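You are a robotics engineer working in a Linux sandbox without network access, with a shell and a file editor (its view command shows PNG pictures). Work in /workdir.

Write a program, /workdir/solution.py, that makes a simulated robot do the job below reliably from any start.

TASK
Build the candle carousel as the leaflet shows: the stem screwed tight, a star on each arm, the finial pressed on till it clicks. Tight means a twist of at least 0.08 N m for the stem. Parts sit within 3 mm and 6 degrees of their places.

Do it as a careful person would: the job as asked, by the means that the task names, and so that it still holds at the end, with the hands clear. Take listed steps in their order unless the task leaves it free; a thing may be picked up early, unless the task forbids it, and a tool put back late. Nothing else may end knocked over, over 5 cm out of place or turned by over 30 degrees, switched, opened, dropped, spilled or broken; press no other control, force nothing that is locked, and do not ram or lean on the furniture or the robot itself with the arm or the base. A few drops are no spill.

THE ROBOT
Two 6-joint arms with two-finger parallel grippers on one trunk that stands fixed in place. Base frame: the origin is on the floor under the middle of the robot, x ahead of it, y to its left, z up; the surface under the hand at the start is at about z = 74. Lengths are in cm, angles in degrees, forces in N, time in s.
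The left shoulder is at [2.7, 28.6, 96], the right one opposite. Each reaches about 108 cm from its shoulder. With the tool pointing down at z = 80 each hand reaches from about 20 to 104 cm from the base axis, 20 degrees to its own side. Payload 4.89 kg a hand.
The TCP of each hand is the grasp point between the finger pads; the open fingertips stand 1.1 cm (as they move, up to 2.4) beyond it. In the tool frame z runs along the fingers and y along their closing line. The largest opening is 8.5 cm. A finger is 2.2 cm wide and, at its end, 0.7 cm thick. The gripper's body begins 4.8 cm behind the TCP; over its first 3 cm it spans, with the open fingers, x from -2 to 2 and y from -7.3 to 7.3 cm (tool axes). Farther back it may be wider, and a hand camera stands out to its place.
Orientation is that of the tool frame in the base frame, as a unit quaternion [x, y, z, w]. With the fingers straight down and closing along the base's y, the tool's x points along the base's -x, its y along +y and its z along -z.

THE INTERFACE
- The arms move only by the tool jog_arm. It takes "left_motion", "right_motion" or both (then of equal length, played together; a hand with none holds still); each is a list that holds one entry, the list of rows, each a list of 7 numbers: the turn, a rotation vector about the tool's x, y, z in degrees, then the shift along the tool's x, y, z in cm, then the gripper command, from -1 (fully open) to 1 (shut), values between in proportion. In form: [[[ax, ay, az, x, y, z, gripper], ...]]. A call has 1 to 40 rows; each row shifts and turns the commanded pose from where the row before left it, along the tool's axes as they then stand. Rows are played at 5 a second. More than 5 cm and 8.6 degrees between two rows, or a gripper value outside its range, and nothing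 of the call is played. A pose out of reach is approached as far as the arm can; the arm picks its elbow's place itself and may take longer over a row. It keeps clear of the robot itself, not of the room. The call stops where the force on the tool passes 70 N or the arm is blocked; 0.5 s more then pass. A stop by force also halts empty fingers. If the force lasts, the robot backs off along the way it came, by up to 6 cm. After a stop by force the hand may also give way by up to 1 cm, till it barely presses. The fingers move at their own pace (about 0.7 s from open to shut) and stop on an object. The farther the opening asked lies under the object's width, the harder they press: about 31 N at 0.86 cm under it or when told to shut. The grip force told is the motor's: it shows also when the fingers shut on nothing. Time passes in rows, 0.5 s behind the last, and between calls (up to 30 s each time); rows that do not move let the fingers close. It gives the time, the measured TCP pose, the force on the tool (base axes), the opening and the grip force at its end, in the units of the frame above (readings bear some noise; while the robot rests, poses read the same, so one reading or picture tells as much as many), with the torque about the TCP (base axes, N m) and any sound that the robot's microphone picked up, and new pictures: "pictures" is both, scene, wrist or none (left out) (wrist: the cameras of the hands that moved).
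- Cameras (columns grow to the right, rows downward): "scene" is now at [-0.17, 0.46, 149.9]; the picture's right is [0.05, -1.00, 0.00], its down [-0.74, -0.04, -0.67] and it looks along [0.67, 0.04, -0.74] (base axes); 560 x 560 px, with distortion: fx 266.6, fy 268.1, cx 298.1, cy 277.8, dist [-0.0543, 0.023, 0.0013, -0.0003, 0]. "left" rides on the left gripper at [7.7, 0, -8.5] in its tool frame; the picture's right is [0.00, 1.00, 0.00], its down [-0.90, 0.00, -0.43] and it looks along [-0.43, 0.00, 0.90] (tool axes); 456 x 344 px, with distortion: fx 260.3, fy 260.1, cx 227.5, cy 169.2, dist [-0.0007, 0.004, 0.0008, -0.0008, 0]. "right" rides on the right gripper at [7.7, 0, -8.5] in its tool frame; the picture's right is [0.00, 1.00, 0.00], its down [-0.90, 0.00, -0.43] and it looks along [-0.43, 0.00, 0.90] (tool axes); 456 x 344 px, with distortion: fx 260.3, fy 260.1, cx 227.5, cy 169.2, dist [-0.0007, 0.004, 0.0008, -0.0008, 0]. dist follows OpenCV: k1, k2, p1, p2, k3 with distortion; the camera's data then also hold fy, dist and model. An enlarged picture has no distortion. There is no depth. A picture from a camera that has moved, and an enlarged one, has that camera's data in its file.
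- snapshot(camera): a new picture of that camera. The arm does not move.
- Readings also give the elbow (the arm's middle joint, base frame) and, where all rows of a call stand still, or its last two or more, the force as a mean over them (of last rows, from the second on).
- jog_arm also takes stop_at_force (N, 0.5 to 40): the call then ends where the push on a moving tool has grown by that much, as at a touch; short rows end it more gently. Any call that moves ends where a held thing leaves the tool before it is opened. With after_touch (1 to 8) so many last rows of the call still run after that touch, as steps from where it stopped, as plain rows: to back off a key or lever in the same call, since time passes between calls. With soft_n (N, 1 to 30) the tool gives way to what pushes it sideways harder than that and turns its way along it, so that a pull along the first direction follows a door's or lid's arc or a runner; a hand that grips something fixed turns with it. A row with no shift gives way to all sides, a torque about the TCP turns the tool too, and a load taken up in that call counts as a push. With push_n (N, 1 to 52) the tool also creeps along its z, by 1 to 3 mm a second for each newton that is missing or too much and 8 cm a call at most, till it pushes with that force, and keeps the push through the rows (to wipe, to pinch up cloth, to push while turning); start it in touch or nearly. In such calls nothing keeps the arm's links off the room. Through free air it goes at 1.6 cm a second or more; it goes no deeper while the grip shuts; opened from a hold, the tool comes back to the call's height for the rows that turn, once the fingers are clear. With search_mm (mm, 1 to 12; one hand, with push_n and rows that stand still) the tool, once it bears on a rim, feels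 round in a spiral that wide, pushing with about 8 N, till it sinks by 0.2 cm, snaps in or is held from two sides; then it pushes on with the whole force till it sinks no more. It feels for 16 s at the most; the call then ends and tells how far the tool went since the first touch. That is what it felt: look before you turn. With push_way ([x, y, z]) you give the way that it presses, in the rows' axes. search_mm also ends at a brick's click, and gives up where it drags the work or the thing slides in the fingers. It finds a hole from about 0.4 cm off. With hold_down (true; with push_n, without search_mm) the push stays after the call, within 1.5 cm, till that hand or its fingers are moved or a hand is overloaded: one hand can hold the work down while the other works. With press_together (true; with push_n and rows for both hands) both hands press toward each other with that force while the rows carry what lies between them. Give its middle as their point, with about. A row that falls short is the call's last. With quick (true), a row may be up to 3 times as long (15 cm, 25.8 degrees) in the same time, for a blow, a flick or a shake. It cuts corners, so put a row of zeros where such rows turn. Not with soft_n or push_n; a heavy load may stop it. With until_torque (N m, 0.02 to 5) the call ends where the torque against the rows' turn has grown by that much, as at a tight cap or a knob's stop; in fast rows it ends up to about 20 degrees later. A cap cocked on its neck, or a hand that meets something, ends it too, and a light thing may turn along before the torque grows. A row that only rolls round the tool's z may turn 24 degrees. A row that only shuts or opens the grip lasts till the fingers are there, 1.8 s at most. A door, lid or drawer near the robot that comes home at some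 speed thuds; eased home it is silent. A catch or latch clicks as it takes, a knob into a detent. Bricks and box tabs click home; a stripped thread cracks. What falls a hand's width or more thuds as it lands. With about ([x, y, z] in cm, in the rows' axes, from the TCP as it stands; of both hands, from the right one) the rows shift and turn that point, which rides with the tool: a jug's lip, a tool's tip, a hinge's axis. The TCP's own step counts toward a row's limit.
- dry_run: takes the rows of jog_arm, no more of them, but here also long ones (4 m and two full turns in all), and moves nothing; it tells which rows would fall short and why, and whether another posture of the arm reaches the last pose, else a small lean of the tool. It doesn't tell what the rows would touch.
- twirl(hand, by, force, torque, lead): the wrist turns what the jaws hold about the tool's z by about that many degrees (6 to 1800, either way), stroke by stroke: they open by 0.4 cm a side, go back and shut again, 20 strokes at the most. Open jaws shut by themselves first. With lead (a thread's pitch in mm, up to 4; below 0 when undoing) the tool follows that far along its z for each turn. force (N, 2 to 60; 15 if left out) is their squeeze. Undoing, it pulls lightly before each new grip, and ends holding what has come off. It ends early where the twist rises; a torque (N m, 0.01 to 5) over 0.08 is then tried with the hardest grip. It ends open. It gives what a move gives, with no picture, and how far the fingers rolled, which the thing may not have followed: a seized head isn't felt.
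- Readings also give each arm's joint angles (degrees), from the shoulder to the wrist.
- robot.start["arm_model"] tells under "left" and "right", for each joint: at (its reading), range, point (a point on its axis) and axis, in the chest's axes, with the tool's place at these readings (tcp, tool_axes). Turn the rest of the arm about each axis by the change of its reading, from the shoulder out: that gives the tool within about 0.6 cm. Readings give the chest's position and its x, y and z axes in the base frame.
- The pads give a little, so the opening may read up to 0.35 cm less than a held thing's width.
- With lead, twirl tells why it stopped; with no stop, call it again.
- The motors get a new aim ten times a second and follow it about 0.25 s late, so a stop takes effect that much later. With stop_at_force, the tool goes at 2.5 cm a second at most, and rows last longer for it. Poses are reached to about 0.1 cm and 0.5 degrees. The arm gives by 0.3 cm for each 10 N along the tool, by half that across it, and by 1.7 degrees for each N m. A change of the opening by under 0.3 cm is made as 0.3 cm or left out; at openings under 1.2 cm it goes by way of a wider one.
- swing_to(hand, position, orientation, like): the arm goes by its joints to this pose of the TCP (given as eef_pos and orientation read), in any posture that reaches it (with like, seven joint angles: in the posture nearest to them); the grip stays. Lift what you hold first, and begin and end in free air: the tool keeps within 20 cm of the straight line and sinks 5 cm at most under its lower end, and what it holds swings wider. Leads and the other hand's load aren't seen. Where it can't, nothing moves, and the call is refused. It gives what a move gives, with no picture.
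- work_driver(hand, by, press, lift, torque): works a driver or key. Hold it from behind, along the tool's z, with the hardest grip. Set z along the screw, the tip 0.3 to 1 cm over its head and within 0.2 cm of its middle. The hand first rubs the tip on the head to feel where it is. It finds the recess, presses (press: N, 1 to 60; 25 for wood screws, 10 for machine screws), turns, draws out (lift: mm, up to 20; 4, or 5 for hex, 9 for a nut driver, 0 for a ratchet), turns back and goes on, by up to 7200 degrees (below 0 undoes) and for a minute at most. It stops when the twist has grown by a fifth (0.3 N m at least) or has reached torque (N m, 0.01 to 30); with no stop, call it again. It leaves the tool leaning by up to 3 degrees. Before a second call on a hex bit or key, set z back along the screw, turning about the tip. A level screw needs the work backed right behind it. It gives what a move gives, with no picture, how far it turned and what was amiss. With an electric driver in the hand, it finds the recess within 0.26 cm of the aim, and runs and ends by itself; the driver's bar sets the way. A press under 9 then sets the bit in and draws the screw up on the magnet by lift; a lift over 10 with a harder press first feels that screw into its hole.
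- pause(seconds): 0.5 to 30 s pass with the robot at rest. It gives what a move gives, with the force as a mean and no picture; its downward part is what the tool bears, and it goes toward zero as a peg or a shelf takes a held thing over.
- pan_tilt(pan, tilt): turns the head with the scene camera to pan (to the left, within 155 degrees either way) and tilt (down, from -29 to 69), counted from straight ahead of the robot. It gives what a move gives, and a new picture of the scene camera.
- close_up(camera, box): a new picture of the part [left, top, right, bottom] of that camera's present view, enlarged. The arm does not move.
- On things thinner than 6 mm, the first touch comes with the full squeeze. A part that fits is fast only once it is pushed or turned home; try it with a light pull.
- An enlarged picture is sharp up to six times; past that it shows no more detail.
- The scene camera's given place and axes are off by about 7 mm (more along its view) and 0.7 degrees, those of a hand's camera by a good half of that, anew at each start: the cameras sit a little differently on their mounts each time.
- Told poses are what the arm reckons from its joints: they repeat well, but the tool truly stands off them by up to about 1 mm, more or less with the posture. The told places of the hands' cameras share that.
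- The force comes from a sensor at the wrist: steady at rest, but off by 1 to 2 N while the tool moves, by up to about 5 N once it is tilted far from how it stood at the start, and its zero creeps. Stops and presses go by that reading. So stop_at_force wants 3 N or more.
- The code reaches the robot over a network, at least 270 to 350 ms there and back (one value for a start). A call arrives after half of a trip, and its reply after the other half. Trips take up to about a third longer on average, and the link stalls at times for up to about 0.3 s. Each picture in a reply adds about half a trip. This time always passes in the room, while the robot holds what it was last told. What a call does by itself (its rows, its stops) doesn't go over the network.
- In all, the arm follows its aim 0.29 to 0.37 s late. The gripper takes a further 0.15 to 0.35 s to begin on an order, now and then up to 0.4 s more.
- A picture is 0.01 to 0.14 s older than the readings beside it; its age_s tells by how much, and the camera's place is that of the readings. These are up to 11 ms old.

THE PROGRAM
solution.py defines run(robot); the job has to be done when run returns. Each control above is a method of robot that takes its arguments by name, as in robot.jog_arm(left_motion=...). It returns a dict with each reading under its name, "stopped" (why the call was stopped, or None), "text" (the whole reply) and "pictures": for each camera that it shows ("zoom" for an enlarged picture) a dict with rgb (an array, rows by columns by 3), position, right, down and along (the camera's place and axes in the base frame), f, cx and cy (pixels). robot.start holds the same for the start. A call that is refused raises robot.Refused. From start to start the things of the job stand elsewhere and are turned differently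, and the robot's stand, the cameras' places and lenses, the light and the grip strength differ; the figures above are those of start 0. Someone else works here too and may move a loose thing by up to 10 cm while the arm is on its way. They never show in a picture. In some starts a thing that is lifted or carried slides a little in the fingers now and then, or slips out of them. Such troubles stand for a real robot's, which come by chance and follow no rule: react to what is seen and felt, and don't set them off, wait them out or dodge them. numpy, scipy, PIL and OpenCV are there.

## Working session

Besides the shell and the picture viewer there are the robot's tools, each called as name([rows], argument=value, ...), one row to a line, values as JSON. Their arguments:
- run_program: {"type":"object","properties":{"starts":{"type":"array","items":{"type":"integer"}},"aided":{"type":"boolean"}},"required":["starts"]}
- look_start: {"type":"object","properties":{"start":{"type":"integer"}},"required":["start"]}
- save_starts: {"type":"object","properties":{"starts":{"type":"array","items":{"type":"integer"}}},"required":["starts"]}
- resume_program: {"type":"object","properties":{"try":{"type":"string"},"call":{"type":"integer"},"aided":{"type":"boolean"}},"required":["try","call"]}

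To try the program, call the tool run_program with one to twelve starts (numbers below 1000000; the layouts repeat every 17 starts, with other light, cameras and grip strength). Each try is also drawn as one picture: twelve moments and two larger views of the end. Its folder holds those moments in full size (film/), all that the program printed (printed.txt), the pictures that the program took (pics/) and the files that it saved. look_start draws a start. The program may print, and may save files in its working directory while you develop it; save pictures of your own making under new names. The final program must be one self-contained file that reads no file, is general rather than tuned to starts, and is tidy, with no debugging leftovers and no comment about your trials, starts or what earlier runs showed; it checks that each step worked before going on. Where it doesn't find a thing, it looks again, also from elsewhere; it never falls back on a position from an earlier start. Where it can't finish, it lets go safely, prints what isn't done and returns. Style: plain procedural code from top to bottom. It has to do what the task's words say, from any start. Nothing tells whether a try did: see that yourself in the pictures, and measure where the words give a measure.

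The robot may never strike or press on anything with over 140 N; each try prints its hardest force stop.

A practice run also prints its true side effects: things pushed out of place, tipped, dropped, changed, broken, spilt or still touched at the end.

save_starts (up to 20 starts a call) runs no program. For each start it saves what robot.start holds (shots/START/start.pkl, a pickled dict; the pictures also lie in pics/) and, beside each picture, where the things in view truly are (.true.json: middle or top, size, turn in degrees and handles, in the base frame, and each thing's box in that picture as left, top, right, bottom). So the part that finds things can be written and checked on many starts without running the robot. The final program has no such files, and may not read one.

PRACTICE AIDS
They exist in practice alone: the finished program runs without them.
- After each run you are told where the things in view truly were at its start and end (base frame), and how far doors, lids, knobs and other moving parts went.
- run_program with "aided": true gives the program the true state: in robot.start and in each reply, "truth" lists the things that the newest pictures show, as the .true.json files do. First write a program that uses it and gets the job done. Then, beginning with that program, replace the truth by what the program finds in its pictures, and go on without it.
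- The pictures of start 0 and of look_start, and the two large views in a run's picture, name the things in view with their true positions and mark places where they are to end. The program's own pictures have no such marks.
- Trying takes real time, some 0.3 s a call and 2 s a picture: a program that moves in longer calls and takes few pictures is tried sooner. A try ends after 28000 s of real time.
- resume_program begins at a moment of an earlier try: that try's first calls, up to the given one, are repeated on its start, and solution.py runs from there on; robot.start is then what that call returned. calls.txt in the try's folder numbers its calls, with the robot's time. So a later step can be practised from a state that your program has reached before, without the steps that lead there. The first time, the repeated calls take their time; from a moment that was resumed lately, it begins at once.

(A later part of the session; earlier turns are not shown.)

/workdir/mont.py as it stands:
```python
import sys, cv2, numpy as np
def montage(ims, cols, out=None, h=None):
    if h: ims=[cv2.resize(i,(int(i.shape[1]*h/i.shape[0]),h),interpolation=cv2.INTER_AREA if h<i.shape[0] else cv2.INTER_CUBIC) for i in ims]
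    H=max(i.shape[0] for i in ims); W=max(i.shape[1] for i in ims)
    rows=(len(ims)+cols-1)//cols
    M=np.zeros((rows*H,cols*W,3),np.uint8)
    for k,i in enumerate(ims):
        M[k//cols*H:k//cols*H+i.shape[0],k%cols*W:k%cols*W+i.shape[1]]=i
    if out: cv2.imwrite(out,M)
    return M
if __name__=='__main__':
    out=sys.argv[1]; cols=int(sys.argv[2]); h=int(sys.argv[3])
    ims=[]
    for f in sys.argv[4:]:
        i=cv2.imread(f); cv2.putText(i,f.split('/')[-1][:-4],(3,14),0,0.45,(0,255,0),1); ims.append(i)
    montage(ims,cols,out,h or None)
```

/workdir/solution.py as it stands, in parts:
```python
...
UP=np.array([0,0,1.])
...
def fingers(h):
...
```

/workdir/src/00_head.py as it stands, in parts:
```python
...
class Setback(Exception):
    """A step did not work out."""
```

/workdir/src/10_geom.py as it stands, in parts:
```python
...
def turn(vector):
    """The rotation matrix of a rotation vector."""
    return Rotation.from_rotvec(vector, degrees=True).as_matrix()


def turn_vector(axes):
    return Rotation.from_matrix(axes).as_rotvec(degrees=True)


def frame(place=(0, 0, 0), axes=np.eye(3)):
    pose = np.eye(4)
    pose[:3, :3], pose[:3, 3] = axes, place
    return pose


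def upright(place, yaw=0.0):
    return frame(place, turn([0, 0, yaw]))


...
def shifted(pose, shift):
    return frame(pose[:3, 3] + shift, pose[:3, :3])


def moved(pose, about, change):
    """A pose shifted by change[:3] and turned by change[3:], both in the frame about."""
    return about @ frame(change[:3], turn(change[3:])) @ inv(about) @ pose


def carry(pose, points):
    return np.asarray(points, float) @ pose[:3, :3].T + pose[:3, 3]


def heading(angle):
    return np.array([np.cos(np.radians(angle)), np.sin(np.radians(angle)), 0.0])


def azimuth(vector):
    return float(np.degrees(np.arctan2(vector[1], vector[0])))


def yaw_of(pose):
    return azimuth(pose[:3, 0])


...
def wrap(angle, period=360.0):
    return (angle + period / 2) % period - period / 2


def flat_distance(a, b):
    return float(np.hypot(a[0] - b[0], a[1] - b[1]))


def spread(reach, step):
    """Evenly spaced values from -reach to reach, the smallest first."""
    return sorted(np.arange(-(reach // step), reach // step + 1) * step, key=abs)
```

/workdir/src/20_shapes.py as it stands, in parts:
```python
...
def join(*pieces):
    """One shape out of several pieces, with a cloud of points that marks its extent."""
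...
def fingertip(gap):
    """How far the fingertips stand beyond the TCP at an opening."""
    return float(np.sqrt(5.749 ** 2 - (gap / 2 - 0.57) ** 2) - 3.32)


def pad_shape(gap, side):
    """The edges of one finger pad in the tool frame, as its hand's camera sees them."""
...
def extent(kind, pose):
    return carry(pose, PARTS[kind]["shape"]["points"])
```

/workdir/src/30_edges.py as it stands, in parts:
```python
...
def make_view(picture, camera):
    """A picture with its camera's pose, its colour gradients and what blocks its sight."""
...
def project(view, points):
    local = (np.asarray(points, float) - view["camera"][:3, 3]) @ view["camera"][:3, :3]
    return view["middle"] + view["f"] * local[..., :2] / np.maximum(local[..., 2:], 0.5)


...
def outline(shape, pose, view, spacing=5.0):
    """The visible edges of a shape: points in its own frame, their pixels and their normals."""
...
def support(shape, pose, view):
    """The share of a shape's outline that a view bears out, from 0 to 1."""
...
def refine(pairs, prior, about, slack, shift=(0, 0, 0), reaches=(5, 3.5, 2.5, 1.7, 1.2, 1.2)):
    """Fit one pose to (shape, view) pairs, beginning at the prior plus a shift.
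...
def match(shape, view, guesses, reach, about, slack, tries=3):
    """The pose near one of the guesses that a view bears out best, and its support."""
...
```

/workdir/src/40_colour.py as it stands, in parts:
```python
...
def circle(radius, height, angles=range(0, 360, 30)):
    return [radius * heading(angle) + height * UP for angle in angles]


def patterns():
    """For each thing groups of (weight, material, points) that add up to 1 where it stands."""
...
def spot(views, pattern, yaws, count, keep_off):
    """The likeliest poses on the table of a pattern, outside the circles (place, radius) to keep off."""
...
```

```bash
cd /workdir && cat > src/50_arms.py <<'E'
# ---------------------------------------------------------------- moving the arms

DOWN = np.diag([-1.0, 1.0, -1.0])
OPEN = 8.5
TOOL_LENGTH = 24.2
SIDE = {"left": 1, "right": -1}


def call(control, **arguments):
    reply = getattr(STATE["robot"], control)(**arguments)
    if "left_eef_pos" in reply:
        STATE["reading"] = reply
    return reply


def tool(hand):
    reading = STATE["reading"]
    return frame(reading[hand + "_eef_pos"], Rotation.from_quat(reading[hand + "_orientation"]).as_matrix())


def opening(hand):
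    return STATE["reading"][hand + "_finger_gap"]


def tool_axes(yaw, lean):
    """Fingers down, leaning forward by lean, with the camera behind them; yaw tells where forward is."""
    return turn([0, 0, yaw]) @ turn([0, -lean, 0]) @ DOWN


def arm_plane(hand, pose):
    """The bearing of the arm at a tool pose, and the wrist's distance along it and over the shoulder."""
    wrist = pose[:3, 3] - TOOL_LENGTH * pose[:3, 2] - [6.0, 42.0 * SIDE[hand], 96.0]
    distance = max(norm(wrist[:2]), 14.0)
    bearing = azimuth(wrist) + SIDE[hand] * np.degrees(np.arcsin(13.3 / distance))
    return bearing, np.sqrt(distance ** 2 - 13.3 ** 2), wrist[2]


def attitude(hand, pose):
    """The tool's swing away from straight down (x, y), and its roll from the arm's bearing."""
    axis = np.cross(-UP, pose[:3, 2])
    swing = axis / (norm(axis) + 1e-9) * np.degrees(np.arctan2(norm(axis), -pose[2, 2]))
    yaw = yaw_of(turn(-swing) @ pose[:3, :3] @ DOWN)
    return np.array([swing[0], swing[1], wrap(yaw - arm_plane(hand, pose)[0])])


def in_reach(hand, pose):
    bearing, distance, height = arm_plane(hand, pose)
    link = np.cross(pose[:3, 2], heading(bearing + 90))
    link = 10 * link / norm(link)
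    stretch = np.hypot(distance - link @ heading(bearing), height - link[2])
    return stretch < 80.3 and abs(attitude(hand, pose)[2]) < 166


def way(hand, start, goal, step=4.5):
    """Poses on the straight way to a goal, along which the wrist never rolls through its stop."""
    ends = np.array([attitude(hand, pose) + [0, 0, arm_plane(hand, pose)[0]] for pose in (start, goal)])
    shift = goal[:3, 3] - start[:3, 3]
    count = int(max(1, np.ceil(norm(shift) / step), np.ceil(norm(ends[1] - ends[0]) / 7.8)))
    poses = []
    for share in np.arange(1, count + 1) / count:
        x, y, yaw = ends[0] + share * (ends[1] - ends[0])
        poses.append(frame(start[:3, 3] + share * shift, turn([x, y, 0]) @ tool_axes(yaw, 0)))
    return poses


def follow(hand, poses, **options):
    """Take the tool through these poses; tells whether it got through without being stopped."""
    steps = [inv(before) @ after for before, after in zip([tool(hand)] + poses, poses + poses[-1:])]
    grip = 1 - 2 * STATE["asked"][hand] / OPEN
    rows = [[*map(float, turn_vector(step[:3, :3])), *map(float, step[:3, 3]), grip] for step in steps]
    for first in range(0, len(rows), 40):
        if call("jog_arm", **{hand + "_motion": [rows[first:first + 40]]}, **options)["stopped"]:
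            return False
    return True


def move(hand, goal, step=4.5, **options):
    return follow(hand, way(hand, tool(hand), goal, step), **options)


def lift(hand, height, step=2.0):
    return move(hand, shifted(tool(hand), height * UP), step)


def set_fingers(hand, gap):
    STATE["asked"][hand] = min(gap, OPEN)
    call("jog_arm", **{hand + "_motion": [[[0.0] * 6 + [1 - 2 * STATE["asked"][hand] / OPEN]]]})


def home_in(hand, goal, point=(0, 0, 0)):
    """Bring a point of the tool exactly over its place at the goal.

    The big joints move in steps of a millimetre, so the last bit is made up by the wrist."""
    for _ in range(4):
        now = tool(hand)
        miss = carry(goal, point) - carry(now, point)
        if norm(miss) > 0.16 or norm(turn_vector(now[:3, :3].T @ goal[:3, :3])) > 0.8:
            move(hand, goal, 1.0)
        elif norm(miss[:2]) > 0.025:
            wrist = now @ frame((0, 0, -TOOL_LENGTH))
            swing = np.degrees(np.cross(UP, now[:3, :3].T @ (miss * [1, 1, 0]))) / (TOOL_LENGTH + point[2])
            follow(hand, [moved(now, wrist, np.concatenate([np.zeros(3), swing]))])
        else:
            return


def hand_body(gap):
    """Balls (x, y, z, radius) in the tool frame that enclose the hand at an opening."""
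    tip, half = fingertip(gap), gap / 2
    finger = [(-0.6, half + 0.35, tip - 0.5, 0.55), (0.6, half + 0.35, tip - 0.5, 0.55),
              (0, half + 0.7, tip - 2.2, 1.2), (0, half + 1.2, tip - 4.6, 1.9), (0, half / 2 + 3.4, -6.5, 2.1)]
    palm = [(0, 0, -10, 4.0), (0, 0, -15, 4.5), (0, 0, -24, 6.5), (4.5, 0, -10.5, 2.5), (8.2, 0, -9.8, 2.8)]
    return np.array(palm + [(x, side * y, z, radius) for x, y, z, radius in finger for side in (-1, 1)])


def obstacles(clear_of=None):
    """The things on the table as drums (x, y, radius, top), save those that stand at clear_of."""
    drums = []
    for kind, pose in STATE["loose"] + carousel():
        points = carry(pose, POST) if kind == "post" else extent(kind, pose)
        middle = points.mean(axis=0)
        radius = norm(points[:, :2] - middle[:2], axis=1).max()
        if clear_of is None or flat_distance(middle, clear_of) > radius:
            drums.append((middle[0], middle[1], radius, points[:, 2].max()))
    return np.array(drums + [(0, 0, 1000, TABLE)])


def clearance(pose, balls, drums):
    """The least gap between balls that ride with the tool and the drums."""
    centres, radii = carry(pose, balls[:, :3])[:, None], balls[:, 3:]
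    beside = norm(centres[..., :2] - drums[:, :2], axis=2) - drums[:, 2]
    above = centres[..., 2] - drums[:, 3]
    outside = np.hypot(np.maximum(beside, 0), np.maximum(above, 0))
    return float(np.min(outside - radii))


def travel(hand, goal, gap=None):
    """Go to a goal in free air, rising on the way as far as the hand and its load need."""
    start, drums = tool(hand), obstacles()
    if gap is not None:
        STATE["asked"][hand] = min(gap, OPEN)
    balls = hand_body(max(opening(hand), STATE["asked"][hand]))
    if STATE["held"][hand]:
        balls = np.vstack([balls, np.pad(extent(*STATE["held"][hand]), ((0, 0), (0, 1)))])
    for level in np.arange(min(start[2, 3], goal[2, 3]), 116, 1.5):
        first, last = (shifted(pose, max(0.0, level - pose[2, 3]) * UP) for pose in (start, goal))
        if all(clearance(pose, balls, drums) > 1.5 for pose in way(hand, first, last, 1.5)[:-1]):
            break
    poses = []
    for before, after in ((start, first), (first, last), (last, goal)):
        poses += [] if np.allclose(before, after, atol=1e-3) else way(hand, before, after)
    if poses and not follow(hand, poses) or norm(tool(hand)[:3, 3] - goal[:3, 3]) > 1.0:
        raise Setback(f"the {hand} hand did not get where it was sent")


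def lookouts(hand):
    """Poses from which a hand overlooks the table; it waits at the first."""
    places = [(62, 36, 104, -10), (66, 14, 106, 0), (74, 30, 102, 0), (56, 24, 104, 10)]
    return [frame((x, SIDE[hand] * y, z), tool_axes(SIDE[hand] * yaw, 15)) for x, y, z, yaw in places]


def park(hand):
    travel(hand, lookouts(hand)[0], None if STATE["held"][hand] else OPEN)


def carousel():
    """The kinds and poses of the base and of the parts that are on it."""
    if STATE["base"] is None:
        return []
    return [("base", STATE["base"])] + [(kind, STATE["base"] @ seat) for kind, seat in STATE["built"]]


POST = np.array(circle(3.5, 0.0) + circle(0.6, 7.3))


E
cat > src/60_look.py <<'E'
# ---------------------------------------------------------------- looking with the hand cameras

LOOKS_ALONG = np.array([-0.43, 0.0, 0.903])
NOMINAL_MOUNT = frame((7.7, 0, -8.5), np.column_stack([(0, 1, 0), (-0.903, 0, -0.43), LOOKS_ALONG]))
SEEN = 0.3


def finger_boxes(gap):
    """Boxes in the tool frame that enclose the fingers."""
    tip, half = fingertip(gap), gap / 2
    finger = [((-1.1, half + 0.04, tip - 3.8), (1.12, half + 0.7, tip + 0.02)),
              ((-0.9, half + 0.6, tip - 4.0), (0.9, half + 1.7, tip - 0.8)),
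              ((-2.0, half + 0.04, -12.0), (2.0, half + 3.2, tip - 3.8))]
    return [np.multiply(box, [1, side, 1]) for box in finger for side in (-1, 1)]


def close_up(hand, camera, points, margin):
    """An enlarged view of some points, with a margin round them, from a hand's camera at this pose."""
    wide = STATE["robot"].start["pictures"][hand]
    size = np.array(wide["rgb"].shape[1::-1])
    pixels = project({"camera": camera, "f": wide["f"], "middle": np.array([wide["cx"], wide["cy"]])}, points)
    pad = margin * wide["f"] / norm(np.mean(points, axis=0) - camera[:3, 3])
    low, high = np.clip(pixels.min(axis=0) - pad, 0, size), np.clip(pixels.max(axis=0) + pad, 0, size)
    half = size / 2 * max(1 / 6, *((high - low) / size))
    middle = np.clip((low + high) / 2, half, size - half)
    box = [float(edge) for edge in np.round([*(middle - half), *(middle + half)], 1)]
    return make_view(call("close_up", camera=hand, box=box)["pictures"]["zoom"], camera)


def calibrate(hand):
    """Find how a camera really sits on its hand, from where it sees the open finger pads."""
    pads = [pad_shape(opening(hand), side) for side in (-1, 1)]
    wide = make_view(call("snapshot", camera=hand)["pictures"][hand], NOMINAL_MOUNT)
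    slack = [1, 1, 1, 0.5, 0.5, 0.5]
    guesses = [frame(depth * LOOKS_ALONG) for depth in spread(1.5, 0.15)]
    rough, _ = match(join(*pads), wide, guesses, 1.6, np.eye(4), slack, tries=6)
    pairs = [(pad, close_up(hand, NOMINAL_MOUNT, carry(rough, pad["points"]), 0.3)) for pad in pads]
    fits = [refine(pairs, frame(rough[:3, 3] + depth * LOOKS_ALONG), np.eye(4), slack) for depth in spread(0.12, 0.06)]
    scores = [min(support(pad, fit, view) for pad, view in pairs) for fit in fits]
    STATE["mount"][hand] = inv(fits[np.argmax(scores)]) @ NOMINAL_MOUNT
    return max(scores) > 0.45


def look(hand, points, margin):
    """An enlarged view of some points that knows what the fingers hide."""
    view = close_up(hand, tool(hand) @ STATE["mount"][hand], points, margin)
    view["boxes"] = [(tool(hand), finger_boxes(opening(hand)))]
    return view


def overlook(hand):
    return make_view(call("snapshot", camera=hand)["pictures"][hand], tool(hand) @ STATE["mount"][hand])


def survey():
    """Spot the things on the table from where the hands are; returns the views."""
    views, built = [overlook(hand) for hand in HANDS], [kind for kind, _ in STATE["built"]]
    shapes, loose, taken = patterns(), [], []
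    for kind, count, yaws, room in (("base", 1, [0], 7.5), ("tea light", 3, [0], 3.0), ("fan", 1, [0], 6.0),
                                    ("stem", 1, [0], 3.0), ("crown", 1, range(0, 120, 6), 8.0),
                                    ("stand", 1, range(90, 270, 4), 6.0), ("finial", 1, [0], 0.0)):
        for pose in spot(views, shapes[kind], yaws, count - built.count(kind), taken):
            places = [pose @ frame((0, y, 0)) for y in (-7, 0, 7)] if kind == "stand" else [pose]
            taken += [(place[:3, 3], room) for place in places]
            if kind == "stand":
                loose += [("post", place) for place in places]
                loose += [("star", shifted(place, PARTS["star"]["rest"] * UP)) for place in places]
            else:
                loose.append((kind, shifted(pose, PARTS[kind]["rest"] * UP)))
    STATE["loose"] = loose
    return views


E
cat > dev_survey.py <<'E'
import pickle,time
def run(robot):
    STATE.update(robot=robot, reading=robot.start, asked={h:OPEN for h in HANDS}, held={h:None for h in HANDS}, mount={}, loose=[], base=None, built=[])
    rec=dict(start=robot.start,calls=[])
    c0=globals()['call']
    def logged(control,**a):
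        t=time.time(); r=c0(control,**a); rec['calls'].append((control,a,r,time.time()-t)); return r
    globals()['call']=logged
    for h in HANDS:
        park(h)
        logged('pause',seconds=0.5)
    for h in HANDS:
        ok=calibrate(h); D=inv(NOMINAL_MOUNT)@STATE['mount'][h]
        print(h,ok,D[:3,3].round(2),turn_vector(D[:3,:3]).round(2))
    survey()
    print([(k,p[:2,3].round(1).tolist()) for k,p in STATE['loose'] if k!='post'])
    pickle.dump(rec,open('rec.pkl','wb'))
E
cat src/*.py dev_survey.py > solution.py; python3 -c "import solution"
```

```text
(no output)
```

run_program(starts=[1,2,3,4,5,6,7,8,10,12,14,16], aided=true)

```text
start 1: the program ran to its end; ended at 12 s after 12 calls; force stops 0; side effects: none; picture: runs/013_start1/film.png
truly, at the start (base frame, cm): carousel base middle [87.9, -5.4, 75.3], turned -94.0 degrees; red tea light middle [72.3, -13.8, 74.7], turned 173.0 degrees; red tea light middle [85.0, -19.2, 74.7], turned -149.0 degrees; red tea light middle [83.7, -28.8, 74.7], turned 174.0 degrees; three-armed crown middle [89.6, 23.4, 76.1], turned -111.0 degrees; star charm middle [94.5, -18.7, 78.9], turned 180.0 degrees; star charm middle [94.4, -25.7, 78.9], turned 180.0 degrees; star charm middle [94.4, -32.7, 78.9], turned 180.0 degrees; fan wheel middle [95.3, 34.1, 76.4], turned -111.0 degrees; stem middle [87.5, 13.5, 82.7], turned 159.0 degrees; finial middle [94.0, -41.5, 75.3], turned -171.0 degrees
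truly, at the end (base frame, cm): carousel base middle [87.9, -5.4, 75.3], turned -94.0 degrees; red tea light middle [72.3, -13.8, 74.7], turned 173.0 degrees; red tea light middle [85.0, -19.2, 74.7], turned -149.0 degrees; red tea light middle [83.7, -28.8, 74.7], turned 174.0 degrees; three-armed crown middle [89.6, 23.4, 76.1], turned -111.0 degrees; star charm middle [94.5, -18.7, 78.9], turned 180.0 degrees; star charm middle [94.4, -25.7, 78.9], turned 180.0 degrees; star charm middle [94.4, -32.7, 78.9], turned 180.0 degrees; fan wheel middle [95.3, 34.1, 76.4], turned -111.0 degrees; stem middle [87.5, 13.5, 82.7], turned 159.0 degrees; finial middle [94.0, -41.5, 75.3], turned -171.0 degrees; peg board middle [91.4, 23.8, 75.4], turned -111.0 degrees; star stand middle [94.6, -25.7, 77.6], turned -90.0 degrees
left True [-0.06 -0.2   0.85] [-0.16  0.36 -0.31]
right True [ 0.25 -0.2  -0.08] [-0.1  -0.23  0.11]
[('base', [86.8, -4.8]), ('tea light', [72.2, -14.0]), ('tea light', [85.0, -19.2]), ('tea light', [83.5, -29.0]), ('fan', [94.5, 32.0]), ('stem', [83.2, 16.5]), ('crown', [90.5, 23.2]), ('star', [93.3, -19.3]), ('star', [93.5, -26.2]), ('star', [93.7, -33.2]), ('finial', [94.0, -41.8])]

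start 2: the program ran to its end; ended at 11 s after 12 calls; force stops 0; side effects: none; picture: runs/013_start2/film.png
truly, at the start (base frame, cm): carousel base middle [87.7, -7.7, 75.3], turned -76.0 degrees; red tea light middle [73.9, -14.0, 74.7], turned -162.0 degrees; red tea light middle [76.3, -24.8, 74.7], turned 169.0 degrees; red tea light middle [83.9, -35.4, 74.7], turned 169.0 degrees; three-armed crown middle [92.4, 24.7, 76.1], turned -102.0 degrees; star charm middle [94.1, -24.4, 78.9], turned -169.0 degrees; star charm middle [95.4, -31.3, 78.9], turned -169.0 degrees; star charm middle [96.7, -38.2, 78.9], turned -169.0 degrees; fan wheel middle [96.3, 36.2, 76.4], turned -102.0 degrees; stem middle [91.9, 14.6, 82.7], turned 168.0 degrees; finial middle [76.0, -42.6, 75.3], turned 159.0 degrees; star stand middle [95.6, -31.3, 77.6], turned -79.0 degrees
truly, at the end (base frame, cm): carousel base middle [87.7, -7.7, 75.3], turned -76.0 degrees; red tea light middle [73.9, -14.0, 74.7], turned -162.0 degrees; red tea light middle [76.3, -24.8, 74.7], turned 169.0 degrees; red tea light middle [83.9, -35.4, 74.7], turned 169.0 degrees; three-armed crown middle [92.4, 24.7, 76.1], turned -102.0 degrees; star charm middle [94.1, -24.4, 78.9], turned -169.0 degrees; star charm middle [95.4, -31.3, 78.9], turned -169.0 degrees; star charm middle [96.7, -38.2, 78.9], turned -169.0 degrees; fan wheel middle [96.3, 36.2, 76.4], turned -102.0 degrees; stem middle [91.9, 14.6, 82.7], turned 168.0 degrees; finial middle [76.0, -42.6, 75.3], turned 159.0 degrees; star stand middle [95.6, -31.3, 77.6], turned -79.0 degrees; peg board middle [94.1, 25.4, 75.4], turned -102.0 degrees
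left True [-0.06 -0.08 -0.1 ] [-0.03  0.08 -0.4 ]
right True [ 0.1   0.2  -0.34] [-0.24  0.13 -0.16]
[('base', [86.8, -7.5]), ('tea light', [74.0, -14.0]), ('tea light', [76.2, -24.8]), ('tea light', [83.8, -35.5]), ('fan', [96.0, 35.8]), ('stem', [91.5, 14.8]), ('crown', [93.5, 24.5]), ('star', [93.3, -24.6]), ('star', [94.5, -31.5]), ('star', [95.7, -38.4]), ('finial', [76.0, -42.8])]

start 3: the program ran to its end; ended at 12 s after 12 calls; force stops 0; side effects: none; picture: runs/013_start3/film.png
truly, at the start (base frame, cm): carousel base middle [85.6, -3.9, 75.3], turned -65.0 degrees; red tea light middle [75.8, -19.1, 74.7], turned 153.0 degrees; red tea light middle [76.1, -26.0, 74.7], turned 164.0 degrees; red tea light middle [75.8, -37.3, 74.7], turned -145.0 degrees; three-armed crown middle [89.3, 24.1, 76.1], turned -64.0 degrees; star charm middle [94.9, -27.5, 78.9], turned 167.0 degrees; star charm middle [93.4, -34.3, 78.9], turned 167.0 degrees; star charm middle [91.8, -41.1, 78.9], turned 167.0 degrees; fan wheel middle [85.6, 35.6, 76.4], turned -64.0 degrees; stem middle [95.1, 15.8, 82.7], turned -154.0 degrees; finial middle [71.4, -31.2, 75.3], turned -178.0 degrees
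truly, at the end (base frame, cm): carousel base middle [85.6, -3.9, 75.3], turned -65.0 degrees; red tea light middle [75.8, -19.1, 74.7], turned 153.0 degrees; red tea light middle [76.1, -26.0, 74.7], turned 164.0 degrees; red tea light middle [75.8, -37.3, 74.7], turned -145.0 degrees; three-armed crown middle [89.3, 24.1, 76.1], turned -64.0 degrees; star charm middle [94.9, -27.5, 78.9], turned 167.0 degrees; star charm middle [93.4, -34.3, 78.9], turned 167.0 degrees; star charm middle [91.8, -41.1, 78.9], turned 167.0 degrees; fan wheel middle [85.6, 35.6, 76.4], turned -64.0 degrees; stem middle [95.1, 15.8, 82.7], turned -154.0 degrees; finial middle [71.4, -31.2, 75.3], turned -178.0 degrees; peg board middle [90.3, 25.7, 75.4], turned -64.0 degrees; star stand middle [93.5, -34.3, 77.6], turned -103.0 degrees
left True [-0.34 -0.05 -0.83] [ 0.    0.36 -0.08]
right True [-0.12  0.28 -0.87] [0.   0.15 0.37]
[('base', [84.8, -3.5]), ('tea light', [76.2, -26.0]), ('tea light', [76.0, -19.0]), ('tea light', [75.8, -37.2]), ('fan', [85.8, 35.2]), ('stem', [95.2, 15.8]), ('crown', [90.2, 25.0]), ('star', [94.2, -27.1]), ('star', [93.0, -34.0]), ('star', [91.8, -40.9]), ('finial', [71.5, -31.2])]

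start 4: the program ran to its end; ended at 12 s after 12 calls; force stops 0; side effects: none; picture: runs/013_start4/film.png
truly, at the start (base frame, cm): carousel base middle [88.6, -3.5, 75.3], turned -77.0 degrees; red tea light middle [71.6, -14.9, 74.7], turned -145.0 degrees; red tea light middle [80.8, -27.5, 74.7], turned -163.0 degrees; red tea light middle [71.4, -32.5, 74.7], turned 154.0 degrees; three-armed crown middle [82.1, 21.2, 76.1], turned -100.0 degrees; star charm middle [95.3, -22.3, 78.9], turned 177.0 degrees; star charm middle [94.9, -29.3, 78.9], turned 177.0 degrees; star charm middle [94.5, -36.3, 78.9], turned 177.0 degrees; fan wheel middle [85.7, 32.8, 76.4], turned -100.0 degrees; stem middle [82.0, 11.1, 82.7], turned 170.0 degrees; finial middle [87.2, -46.0, 75.3], turned 148.0 degrees; peg board middle [83.9, 21.9, 75.4], turned -100.0 degrees; star stand middle [95.1, -29.3, 77.6], turned -93.0 degrees
truly, at the end (base frame, cm): carousel base middle [88.6, -3.5, 75.3], turned -77.0 degrees; red tea light middle [71.6, -14.9, 74.7], turned -145.0 degrees; red tea light middle [80.8, -27.5, 74.7], turned -163.0 degrees; red tea light middle [71.4, -32.5, 74.7], turned 154.0 degrees; three-armed crown middle [82.1, 21.2, 76.1], turned -100.0 degrees; star charm middle [95.3, -22.3, 78.9], turned 177.0 degrees; star charm middle [94.9, -29.3, 78.9], turned 177.0 degrees; star charm middle [94.5, -36.3, 78.9], turned 177.0 degrees; fan wheel middle [85.7, 32.8, 76.4], turned -100.0 degrees; stem middle [82.0, 11.1, 82.7], turned 170.0 degrees; finial middle [87.2, -46.0, 75.3], turned 148.0 degrees; peg board middle [83.9, 21.9, 75.4], turned -100.0 degrees; star stand middle [95.1, -29.3, 77.6], turned -93.0 degrees
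left True [0.3  0.16 0.54] [ 0.25 -0.21 -0.05]
right True [-0.09 -0.21  0.23] [-0.1  -0.08 -0.04]
[('base', [89.2, -3.8]), ('tea light', [71.5, -32.5]), ('tea light', [71.8, -14.8]), ('tea light', [81.0, -27.5]), ('fan', [85.5, 32.5]), ('stem', [80.2, 12.5]), ('crown', [83.5, 21.0]), ('star', [94.5, -22.3]), ('star', [94.2, -29.2]), ('star', [94.0, -36.2]), ('finial', [87.2, -46.0])]

start 5: the program ran to its end; ended at 12 s after 12 calls; force stops 0; side effects: none; picture: runs/013_start5/film.png
truly, at the start (base frame, cm): carousel base middle [88.8, -4.9, 75.3], turned -83.0 degrees; red tea light middle [72.6, -10.2, 74.7], turned 165.0 degrees; red tea light middle [73.0, -23.8, 74.7], turned 178.0 degrees; red tea light middle [81.1, -31.6, 74.7], turned -180.0 degrees; three-armed crown middle [75.7, 20.8, 76.1], turned -96.0 degrees; star charm middle [91.3, -23.2, 78.9], turned -178.0 degrees; star charm middle [91.5, -30.2, 78.9], turned -178.0 degrees; star charm middle [91.8, -37.2, 78.9], turned -178.0 degrees; fan wheel middle [78.5, 32.5, 76.4], turned -96.0 degrees; stem middle [76.2, 10.7, 82.7], turned 174.0 degrees; finial middle [78.6, -44.1, 75.3], turned 157.0 degrees; peg board middle [77.4, 21.6, 75.4], turned -96.0 degrees; star stand middle [91.7, -30.2, 77.6], turned -88.0 degrees
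truly, at the end (base frame, cm): carousel base middle [88.8, -4.9, 75.3], turned -83.0 degrees; red tea light middle [72.6, -10.2, 74.7], turned 165.0 degrees; red tea light middle [73.0, -23.8, 74.7], turned 178.0 degrees; red tea light middle [81.1, -31.6, 74.7], turned -180.0 degrees; three-armed crown middle [75.7, 20.8, 76.1], turned -96.0 degrees; star charm middle [91.3, -23.2, 78.9], turned -178.0 degrees; star charm middle [91.5, -30.2, 78.9], turned -178.0 degrees; star charm middle [91.8, -37.2, 78.9], turned -178.0 degrees; fan wheel middle [78.5, 32.5, 76.4], turned -96.0 degrees; stem middle [76.2, 10.7, 82.7], turned 174.0 degrees; finial middle [78.6, -44.1, 75.3], turned 157.0 degrees; peg board middle [77.4, 21.6, 75.4], turned -96.0 degrees; star stand middle [91.7, -30.2, 77.6], turned -88.0 degrees
left True [-0.41 -0.05  0.18] [ 0.44  0.11 -0.09]
right True [-0.2   0.   -0.76] [ 0.24  0.25 -0.08]
[('base', [87.5, -4.2]), ('tea light', [72.5, -10.2]), ('tea light', [72.8, -24.0]), ('tea light', [81.0, -31.8]), ('fan', [78.5, 32.2]), ('stem', [74.5, 12.5]), ('crown', [77.0, 20.8]), ('star', [90.5, -23.3]), ('star', [90.8, -30.2]), ('star', [91.0, -37.2]), ('finial', [78.5, -44.2])]

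start 6: the program ran to its end; ended at 12 s after 12 calls; force stops 0; side effects: none; picture: runs/013_start6/film.png
truly, at the start (base frame, cm): carousel base middle [87.1, -4.4, 75.3], turned -65.0 degrees; red tea light middle [81.9, -18.1, 74.7], turned -161.0 degrees; red tea light middle [77.0, -24.5, 74.7], turned -174.0 degrees; red tea light middle [84.0, -24.6, 74.7], turned -158.0 degrees; three-armed crown middle [82.8, 19.8, 76.1], turned -96.0 degrees; star charm middle [93.8, -28.7, 78.9], turned -175.0 degrees; star charm middle [94.5, -35.6, 78.9], turned -175.0 degrees; star charm middle [95.1, -42.6, 78.9], turned -175.0 degrees; fan wheel middle [85.7, 31.5, 76.4], turned -96.0 degrees; stem middle [83.3, 9.6, 82.7], turned 174.0 degrees; finial middle [77.0, -29.3, 75.3], turned 168.0 degrees; peg board middle [84.5, 20.6, 75.4], turned -96.0 degrees; star stand middle [94.6, -35.6, 77.6], turned -85.0 degrees
truly, at the end (base frame, cm): carousel base middle [87.1, -4.4, 75.3], turned -65.0 degrees; red tea light middle [81.9, -18.1, 74.7], turned -161.0 degrees; red tea light middle [77.0, -24.5, 74.7], turned -174.0 degrees; red tea light middle [84.0, -24.6, 74.7], turned -158.0 degrees; three-armed crown middle [82.8, 19.8, 76.1], turned -96.0 degrees; star charm middle [93.8, -28.7, 78.9], turned -175.0 degrees; star charm middle [94.5, -35.6, 78.9], turned -175.0 degrees; star charm middle [95.1, -42.6, 78.9], turned -175.0 degrees; fan wheel middle [85.7, 31.5, 76.4], turned -96.0 degrees; stem middle [83.3, 9.6, 82.7], turned 174.0 degrees; finial middle [77.0, -29.3, 75.3], turned 168.0 degrees; peg board middle [84.5, 20.6, 75.4], turned -96.0 degrees; star stand middle [94.6, -35.6, 77.6], turned -85.0 degrees
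left True [ 0.21 -0.13 -0.18] [ 0.2   0.42 -0.03]
right True [-0.78  0.26 -0.  ] [-0.41  0.43 -0.23]
[('base', [87.5, -3.8]), ('tea light', [77.0, -24.5]), ('tea light', [81.8, -18.2]), ('tea light', [84.0, -24.8]), ('fan', [85.2, 31.2]), ('stem', [82.0, 10.8]), ('crown', [84.0, 19.8]), ('star', [93.0, -28.8]), ('star', [93.8, -35.8]), ('star', [94.5, -42.7]), ('finial', [77.0, -29.5])]

start 7: the program ran to its end; ended at 13 s after 12 calls; force stops 0; side effects: none; picture: runs/013_start7/film.png
truly, at the start (base frame, cm): carousel base middle [88.9, -5.7, 75.3], turned -114.0 degrees; red tea light middle [75.5, -13.9, 74.7], turned -155.0 degrees; red tea light middle [83.3, -27.4, 74.7], turned -168.0 degrees; red tea light middle [74.5, -35.3, 74.7], turned 165.0 degrees; three-armed crown middle [90.4, 23.1, 76.1], turned -66.0 degrees; star charm middle [93.9, -21.4, 78.9], turned -179.0 degrees; star charm middle [94.1, -28.4, 78.9], turned -179.0 degrees; star charm middle [94.2, -35.4, 78.9], turned -179.0 degrees; fan wheel middle [87.1, 34.7, 76.4], turned -66.0 degrees; stem middle [95.9, 14.6, 82.7], turned -156.0 degrees; finial middle [88.7, -42.3, 75.3], turned 153.0 degrees; peg board middle [91.5, 24.7, 75.4], turned -66.0 degrees; star stand middle [94.2, -28.4, 77.6], turned -89.0 degrees
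truly, at the end (base frame, cm): carousel base middle [88.9, -5.7, 75.3], turned -114.0 degrees; red tea light middle [75.5, -13.9, 74.7], turned -155.0 degrees; red tea light middle [83.3, -27.4, 74.7], turned -168.0 degrees; red tea light middle [74.5, -35.3, 74.7], turned 165.0 degrees; three-armed crown middle [90.4, 23.1, 76.1], turned -66.0 degrees; star charm middle [93.9, -21.4, 78.9], turned -179.0 degrees; star charm middle [94.1, -28.4, 78.9], turned -179.0 degrees; star charm middle [94.2, -35.4, 78.9], turned -179.0 degrees; fan wheel middle [87.1, 34.7, 76.4], turned -66.0 degrees; stem middle [95.9, 14.6, 82.7], turned -156.0 degrees; finial middle [88.7, -42.3, 75.3], turned 153.0 degrees; peg board middle [91.5, 24.7, 75.4], turned -66.0 degrees; star stand middle [94.2, -28.4, 77.6], turned -89.0 degrees
left True [ 0.13 -0.05  0.11] [ 0.17 -0.16  0.27]
right True [0.61 0.12 0.3 ] [-0.34  0.    0.01]
[('base', [88.8, -5.2]), ('tea light', [75.5, -14.0]), ('tea light', [74.5, -35.2]), ('tea light', [83.2, -27.5]), ('fan', [87.5, 34.2]), ('stem', [96.0, 14.8]), ('crown', [91.8, 23.8]), ('star', [93.0, -21.8]), ('star', [93.2, -28.8]), ('star', [93.5, -35.7]), ('finial', [88.8, -42.5])]

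start 8: the program ran to its end; ended at 12 s after 12 calls; force stops 0; side effects: none; picture: runs/013_start8/film.png
truly, at the start (base frame, cm): carousel base middle [85.4, -4.6, 75.3], turned -91.0 degrees; red tea light middle [79.4, -18.9, 74.7], turned 173.0 degrees; red tea light middle [86.5, -27.0, 74.7], turned 165.0 degrees; red tea light middle [70.6, -21.9, 74.7], turned -149.0 degrees; three-armed crown middle [91.2, 23.5, 76.1], turned -114.0 degrees; star charm middle [99.1, -22.9, 78.9], turned 166.0 degrees; star charm middle [97.4, -29.7, 78.9], turned 166.0 degrees; star charm middle [95.6, -36.5, 78.9], turned 166.0 degrees; fan wheel middle [97.6, 33.8, 76.4], turned -114.0 degrees; stem middle [88.5, 13.7, 82.7], turned 156.0 degrees; finial middle [85.2, -43.2, 75.3], turned -173.0 degrees; peg board middle [93.0, 23.7, 75.4], turned -114.0 degrees
truly, at the end (base frame, cm): carousel base middle [85.4, -4.6, 75.3], turned -91.0 degrees; red tea light middle [79.4, -18.9, 74.7], turned 173.0 degrees; red tea light middle [86.5, -27.0, 74.7], turned 165.0 degrees; red tea light middle [70.6, -21.9, 74.7], turned -149.0 degrees; three-armed crown middle [91.2, 23.5, 76.1], turned -114.0 degrees; star charm middle [99.1, -22.9, 78.9], turned 166.0 degrees; star charm middle [97.4, -29.7, 78.9], turned 166.0 degrees; star charm middle [95.6, -36.5, 78.9], turned 166.0 degrees; fan wheel middle [97.6, 33.8, 76.4], turned -114.0 degrees; stem middle [88.5, 13.7, 82.7], turned 156.0 degrees; finial middle [85.2, -43.2, 75.3], turned -173.0 degrees; peg board middle [93.0, 23.7, 75.4], turned -114.0 degrees
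left True [ 0.25 -0.46  0.19] [-0.16 -0.38  0.13]
right True [ 0.32 -0.1   0.59] [-0.25  0.28  0.32]
[('base', [84.8, -5.0]), ('tea light', [79.5, -19.0]), ('tea light', [70.8, -22.0]), ('tea light', [86.5, -27.0]), ('fan', [97.5, 33.5]), ('stem', [86.2, 15.2]), ('crown', [92.2, 23.0]), ('star', [98.0, -22.9]), ('star', [96.8, -29.8]), ('star', [95.5, -36.6]), ('finial', [85.2, -43.2])]

start 10: the program ran to its end; ended at 12 s after 12 calls; force stops 0; side effects: none; picture: runs/013_start10/film.png
truly, at the start (base frame, cm): carousel base middle [90.9, -7.8, 75.3], turned -89.0 degrees; red tea light middle [74.7, -11.7, 74.7], turned -170.0 degrees; red tea light middle [83.5, -23.1, 74.7], turned 166.0 degrees; red tea light middle [83.9, -34.6, 74.7], turned 169.0 degrees; three-armed crown middle [77.1, 20.4, 76.1], turned -65.0 degrees; star charm middle [93.2, -27.3, 78.9], turned -179.0 degrees; star charm middle [93.3, -34.3, 78.9], turned -179.0 degrees; star charm middle [93.4, -41.3, 78.9], turned -179.0 degrees; fan wheel middle [73.5, 31.9, 76.4], turned -65.0 degrees; stem middle [82.8, 12.0, 82.7], turned -155.0 degrees; finial middle [78.9, -34.4, 75.3], turned -165.0 degrees; peg board middle [78.2, 22.0, 75.4], turned -65.0 degrees
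truly, at the end (base frame, cm): carousel base middle [90.9, -7.8, 75.3], turned -89.0 degrees; red tea light middle [74.7, -11.7, 74.7], turned -170.0 degrees; red tea light middle [83.5, -23.1, 74.7], turned 166.0 degrees; red tea light middle [83.9, -34.6, 74.7], turned 169.0 degrees; three-armed crown middle [77.1, 20.4, 76.1], turned -65.0 degrees; star charm middle [93.2, -27.3, 78.9], turned -179.0 degrees; star charm middle [93.3, -34.3, 78.9], turned -179.0 degrees; star charm middle [93.4, -41.3, 78.9], turned -179.0 degrees; fan wheel middle [73.5, 31.9, 76.4], turned -65.0 degrees; stem middle [82.8, 12.0, 82.7], turned -155.0 degrees; finial middle [78.9, -34.4, 75.3], turned -165.0 degrees; peg board middle [78.2, 22.0, 75.4], turned -65.0 degrees; star stand middle [93.5, -34.3, 77.6], turned -89.0 degrees
left True [-0.51  0.16  0.62] [ 0.27  0.24 -0.34]
right True [ 0.12 -0.45 -0.32] [0.35 0.07 0.28]
[('base', [89.2, -7.0]), ('tea light', [74.8, -11.8]), ('tea light', [83.5, -23.0]), ('tea light', [84.0, -34.5]), ('fan', [73.0, 31.5]), ('stem', [81.2, 13.2]), ('crown', [78.2, 21.2]), ('star', [92.5, -27.8]), ('star', [92.8, -34.8]), ('star', [93.0, -41.7]), ('finial', [79.0, -34.5])]

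start 12: the program ran to its end; ended at 12 s after 12 calls; force stops 0; side effects: none; picture: runs/013_start12/film.png
truly, at the start (base frame, cm): carousel base middle [89.8, -5.5, 75.3], turned -65.0 degrees; red tea light middle [82.3, -20.0, 74.7], turned 159.0 degrees; red tea light middle [76.6, -26.8, 74.7], turned -174.0 degrees; red tea light middle [76.8, -37.3, 74.7], turned -148.0 degrees; three-armed crown middle [82.7, 23.7, 76.1], turned -91.0 degrees; star charm middle [91.5, -21.2, 78.9], turned -169.0 degrees; star charm middle [92.8, -28.1, 78.9], turned -169.0 degrees; star charm middle [94.2, -35.0, 78.9], turned -169.0 degrees; fan wheel middle [84.5, 35.7, 76.4], turned -91.0 degrees; stem middle [84.1, 13.7, 82.7], turned 179.0 degrees; finial middle [88.8, -42.7, 75.3], turned -155.0 degrees; peg board middle [84.3, 24.7, 75.4], turned -91.0 degrees
truly, at the end (base frame, cm): carousel base middle [89.8, -5.5, 75.3], turned -65.0 degrees; red tea light middle [82.3, -20.0, 74.7], turned 159.0 degrees; red tea light middle [76.6, -26.8, 74.7], turned -174.0 degrees; red tea light middle [76.8, -37.3, 74.7], turned -148.0 degrees; three-armed crown middle [82.7, 23.7, 76.1], turned -91.0 degrees; star charm middle [91.5, -21.2, 78.9], turned -169.0 degrees; star charm middle [92.8, -28.1, 78.9], turned -169.0 degrees; star charm middle [94.2, -35.0, 78.9], turned -169.0 degrees; fan wheel middle [84.5, 35.7, 76.4], turned -91.0 degrees; stem middle [84.1, 13.7, 82.7], turned 179.0 degrees; finial middle [88.8, -42.7, 75.3], turned -155.0 degrees; peg board middle [84.3, 24.7, 75.4], turned -91.0 degrees; star stand middle [93.0, -28.1, 77.6], turned -79.0 degrees
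left True [-0.09  0.08 -0.39] [ 0.19 -0.23  0.02]
right True [-0.17 -0.1  -0.07] [ 0.27 -0.06 -0.03]
[('base', [88.5, -5.0]), ('tea light', [76.5, -27.0]), ('tea light', [76.8, -37.5]), ('tea light', [82.2, -20.2]), ('fan', [84.2, 36.0]), ('stem', [82.0, 15.2]), ('crown', [83.8, 23.8]), ('star', [90.8, -21.6]), ('star', [92.0, -28.5]), ('star', [93.2, -35.4]), ('finial', [88.8, -43.0])]

start 14: the program ran to its end; ended at 11 s after 12 calls; force stops 0; side effects: none; picture: runs/013_start14/film.png
truly, at the start (base frame, cm): carousel base middle [89.6, -7.6, 75.3], turned -100.0 degrees; red tea light middle [76.2, -20.1, 74.7], turned 174.0 degrees; red tea light middle [86.8, -25.5, 74.7], turned 166.0 degrees; red tea light middle [88.4, -32.3, 74.7], turned 164.0 degrees; three-armed crown middle [76.8, 23.3, 76.1], turned -113.0 degrees; star charm middle [97.1, -27.9, 78.9], turned 177.0 degrees; star charm middle [96.7, -34.9, 78.9], turned 177.0 degrees; star charm middle [96.3, -41.9, 78.9], turned 177.0 degrees; fan wheel middle [83.0, 33.7, 76.4], turned -113.0 degrees; stem middle [74.3, 13.5, 82.7], turned 157.0 degrees; finial middle [74.6, -36.9, 75.3], turned -153.0 degrees; peg board middle [78.6, 23.6, 75.4], turned -113.0 degrees; star stand middle [96.9, -34.9, 77.6], turned -93.0 degrees
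truly, at the end (base frame, cm): carousel base middle [89.6, -7.6, 75.3], turned -100.0 degrees; red tea light middle [76.2, -20.1, 74.7], turned 174.0 degrees; red tea light middle [86.8, -25.5, 74.7], turned 166.0 degrees; red tea light middle [88.4, -32.3, 74.7], turned 164.0 degrees; three-armed crown middle [76.8, 23.3, 76.1], turned -113.0 degrees; star charm middle [97.1, -27.9, 78.9], turned 177.0 degrees; star charm middle [96.7, -34.9, 78.9], turned 177.0 degrees; star charm middle [96.3, -41.9, 78.9], turned 177.0 degrees; fan wheel middle [83.0, 33.7, 76.4], turned -113.0 degrees; stem middle [74.3, 13.5, 82.7], turned 157.0 degrees; finial middle [74.6, -36.9, 75.3], turned -153.0 degrees; peg board middle [78.6, 23.6, 75.4], turned -113.0 degrees
left True [-0.09  0.47 -0.89] [ 0.05 -0.44  0.15]
right True [-0.09 -0.22 -0.39] [-0.21 -0.42 -0.1 ]
[('base', [89.0, -7.2]), ('tea light', [76.2, -20.0]), ('tea light', [86.8, -25.5]), ('tea light', [88.2, -32.2]), ('fan', [83.2, 33.2]), ('stem', [73.5, 14.5]), ('crown', [78.0, 22.8]), ('star', [96.5, -28.0]), ('star', [96.2, -35.0]), ('star', [96.0, -42.0]), ('finial', [74.5, -37.0])]

start 16: the program ran to its end; ended at 13 s after 12 calls; force stops 0; side effects: none; picture: runs/013_start16/film.png
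truly, at the start (base frame, cm): carousel base middle [91.0, -9.3, 75.3], turned -92.0 degrees; red tea light middle [75.4, -11.8, 74.7], turned -145.0 degrees; red tea light middle [80.5, -27.6, 74.7], turned 171.0 degrees; red tea light middle [83.9, -21.3, 74.7], turned 163.0 degrees; three-armed crown middle [83.6, 22.4, 76.1], turned -119.0 degrees; star charm middle [98.4, -24.3, 78.9], turned 167.0 degrees; star charm middle [96.7, -31.1, 78.9], turned 167.0 degrees; star charm middle [95.1, -37.9, 78.9], turned 167.0 degrees; fan wheel middle [90.8, 32.1, 76.4], turned -119.0 degrees; stem middle [80.2, 12.9, 82.7], turned 151.0 degrees; finial middle [97.8, -45.8, 75.3], turned -160.0 degrees; peg board middle [85.5, 22.5, 75.4], turned -119.0 degrees; star stand middle [96.9, -31.2, 77.6], turned -103.0 degrees
truly, at the end (base frame, cm): carousel base middle [91.0, -9.3, 75.3], turned -92.0 degrees; red tea light middle [75.4, -11.8, 74.7], turned -145.0 degrees; red tea light middle [80.5, -27.6, 74.7], turned 171.0 degrees; red tea light middle [83.9, -21.3, 74.7], turned 163.0 degrees; three-armed crown middle [83.6, 22.4, 76.1], turned -119.0 degrees; star charm middle [98.4, -24.3, 78.9], turned 167.0 degrees; star charm middle [96.7, -31.1, 78.9], turned 167.0 degrees; star charm middle [95.1, -37.9, 78.9], turned 167.0 degrees; fan wheel middle [90.8, 32.1, 76.4], turned -119.0 degrees; stem middle [80.2, 12.9, 82.7], turned 151.0 degrees; finial middle [97.8, -45.8, 75.3], turned -160.0 degrees; peg board middle [85.5, 22.5, 75.4], turned -119.0 degrees
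left True [ 0.23 -0.28 -0.24] [ 0.27  0.19 -0.26]
right True [-0.13 -0.55 -0.06] [0.2  0.17 0.4 ]
[('base', [89.5, -9.0]), ('tea light', [75.2, -12.0]), ('tea light', [80.2, -27.8]), ('tea light', [83.8, -21.5]), ('fan', [90.5, 31.8]), ('stem', [79.0, 13.8]), ('crown', [83.2, 9.8]), ('star', [97.0, -24.4]), ('star', [95.8, -31.2]), ('star', [94.5, -38.1]), ('finial', [98.0, -46.0])]
```

```bash
cd /workdir && cat > ld.py <<'E'
"""dev: load the sources into this namespace"""
import glob,pickle,sys,time
from mont import montage
exec(''.join(open(f).read() for f in sorted(glob.glob('/workdir/src/*.py'))))
np.set_printoptions(precision=2,suppress=True,linewidth=170)
class Fake:
    def __init__(s,rec,k=0): s.start=rec['start']; s.calls=rec['calls']; s.k=k
    def __getattr__(s,name):
        def f(**a):
            c=s.calls[s.k]; s.k+=1
            assert c[0]==name,(s.k,c[0],name)
            return c[2]
        return f
def draw(view,items,scale=1,gain=1.3,flip=True,spacing=4):
    im=cv2.convertScaleAbs(view['rgb'][:,:,::-1],alpha=gain)
    im=cv2.resize(im,None,fx=scale,fy=scale,interpolation=cv2.INTER_CUBIC)
    for k,(m,T) in enumerate(items):
        _,px,n=outline(m,T,view,spacing)
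        for p in px:
            q=((p+0.5)*scale-0.5).round().astype(int)
            im[q[1]:q[1]+(2 if scale>1 else 1),q[0]:q[0]+(2 if scale>1 else 1)]=[(0,255,0),(255,0,255),(255,255,0)][k%3]
    return im[::-1,::-1].copy() if flip else im
NAMES={'carousel base':'base','red tea light':'tea light','three-armed crown':'crown','star charm':'star','fan wheel':'fan','stem':'stem','finial':'finial'}
def true_pose(t):
    k=NAMES.get(t['name']); c=np.array(t['centre'],float); y=t['yaw']; z=t['foot_top_z'][0]
    if k=='crown': return k,upright([*(c+1.6*heading(y+90))[:2],z],y+270)
    if k=='star': return k,upright([*(c-0.2*heading(y))[:2],t['foot_top_z'][1]-1.4],y)
    return k,upright([c[0],c[1],z],y+90)
E
cat > t_survey.py <<'E'
from ld import *
ims=[]
for d in sorted(glob.glob('runs/013_*')):
    rec=pickle.load(open(d+'/rec.pkl','rb'))
    rb=Fake(rec,4)
    STATE.update(robot=rb, reading=rec['calls'][3][2], asked={h:OPEN for h in HANDS}, held={h:None for h in HANDS}, mount={}, loose=[], base=None, built=[])
    t=time.time()
    for h in HANDS: calibrate(h)
    t1=time.time(); views=survey(); t2=time.time()
    T=[true_pose(t) for c in rec['calls'][-2:] for t in c[2]['truth']]
    out=''
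    for k,p in STATE['loose']:
        if k=='post': continue
        e=min([flat_distance(p[:3,3],q[:3,3]) for kk,q in T if kk==k] or [99]); out+=f' {k[:3]}{e:.1f}'
    print(d[9:],f'{t1-t:.1f}s {t2-t1:.1f}s',out)
    ims+=[draw(v,[]) for v in views]
    if d.endswith('16'): ex=[cv2.cvtColor((m*255).astype(np.uint8)[::-1,::-1],cv2.COLOR_GRAY2BGR) for v in views for m in (v['colours']['brass'],v['colours']['wood'])]
montage(ims[:8]+ims[8:10]+ims[6:8]+ex,4,'v/a.png')
E
python3 t_survey.py; python3 - <<'E'
import pickle
rec=pickle.load(open('/workdir/runs/013_start1/rec.pkl','rb'))
for c in rec['calls'][:6]: print(c[0],round(c[3],2),c[2].get('time'),c[2].get('left_eef_pos'),c[2].get('right_eef_pos'),[k for k in c[2]][:30] if c[0]=='snapshot' else '')
E
```

```text
start1 1.2s 4.8s  bas1.3 tea0.2 tea0.1 tea0.3 fan2.2 ste5.2 cro0.7 sta1.5 sta1.2 sta1.0 fin0.2
start10 1.2s 3.6s  bas1.8 tea0.1 tea0.1 tea0.1 fan0.6 ste2.0 cro0.3 sta1.0 sta0.9 sta0.8 fin0.1
start12 0.7s 2.8s  bas1.4 tea0.2 tea0.2 tea0.3 fan0.4 ste2.6 cro0.6 sta1.0 sta1.1 sta1.3 fin0.3
start14 0.7s 2.8s  bas0.7 tea0.1 tea0.0 tea0.2 fan0.5 ste1.3 cro0.3 sta0.8 sta0.7 sta0.5 fin0.1
start16 0.7s 2.9s  bas1.5 tea0.3 tea0.3 tea0.3 fan0.5 ste1.5 cro12.0 sta1.6 sta1.1 sta0.8 fin0.3
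start2 0.7s 2.7s  bas1.0 tea0.1 tea0.1 tea0.2 fan0.5 ste0.4 cro0.5 sta1.0 sta1.1 sta1.2 fin0.1
start3 0.7s 3.1s  bas0.9 tea0.2 tea0.2 tea0.1 fan0.4 ste0.2 cro0.5 sta1.0 sta0.7 sta0.3 fin0.1
start4 0.9s 4.4s  bas0.7 tea0.1 tea0.2 tea0.2 fan0.4 ste2.2 cro0.2 sta1.0 sta0.9 sta0.7 fin0.0
start5 0.7s 2.7s  bas1.5 tea0.1 tea0.3 tea0.2 fan0.2 ste2.5 cro0.3 sta1.0 sta1.0 sta1.0 fin0.2
start6 0.7s 2.7s  bas0.8 tea0.0 tea0.2 tea0.1 fan0.5 ste1.7 cro0.4 sta1.0 sta1.0 sta0.8 fin0.2
start7 0.7s 2.7s  bas0.5 tea0.1 tea0.0 tea0.1 fan0.6 ste0.2 cro0.1 sta1.2 sta1.1 sta1.0 fin0.2
start8 0.8s 2.6s  bas0.8 tea0.1 tea0.2 tea0.0 fan0.3 ste2.7 cro0.4 sta1.3 sta0.8 sta0.3 fin0.1
jog_arm 1.49 1.9 [62.02, 36.07, 103.99] [56.16, -27.44, 100.77] 
pause 1.27 3.3 [62.02, 36.04, 104.01] [56.16, -27.44, 100.76] 
jog_arm 1.48 5.0 [62.02, 36.02, 104.0] [61.95, -36.03, 104.0] 
pause 1.95 6.4 [62.01, 36.04, 104.01] [61.95, -36.04, 104.0] 
snapshot 2.02 None None None ['stopped', 'text', 'taken', 'truth', 'pictures']
close_up 1.69 None None None 
```

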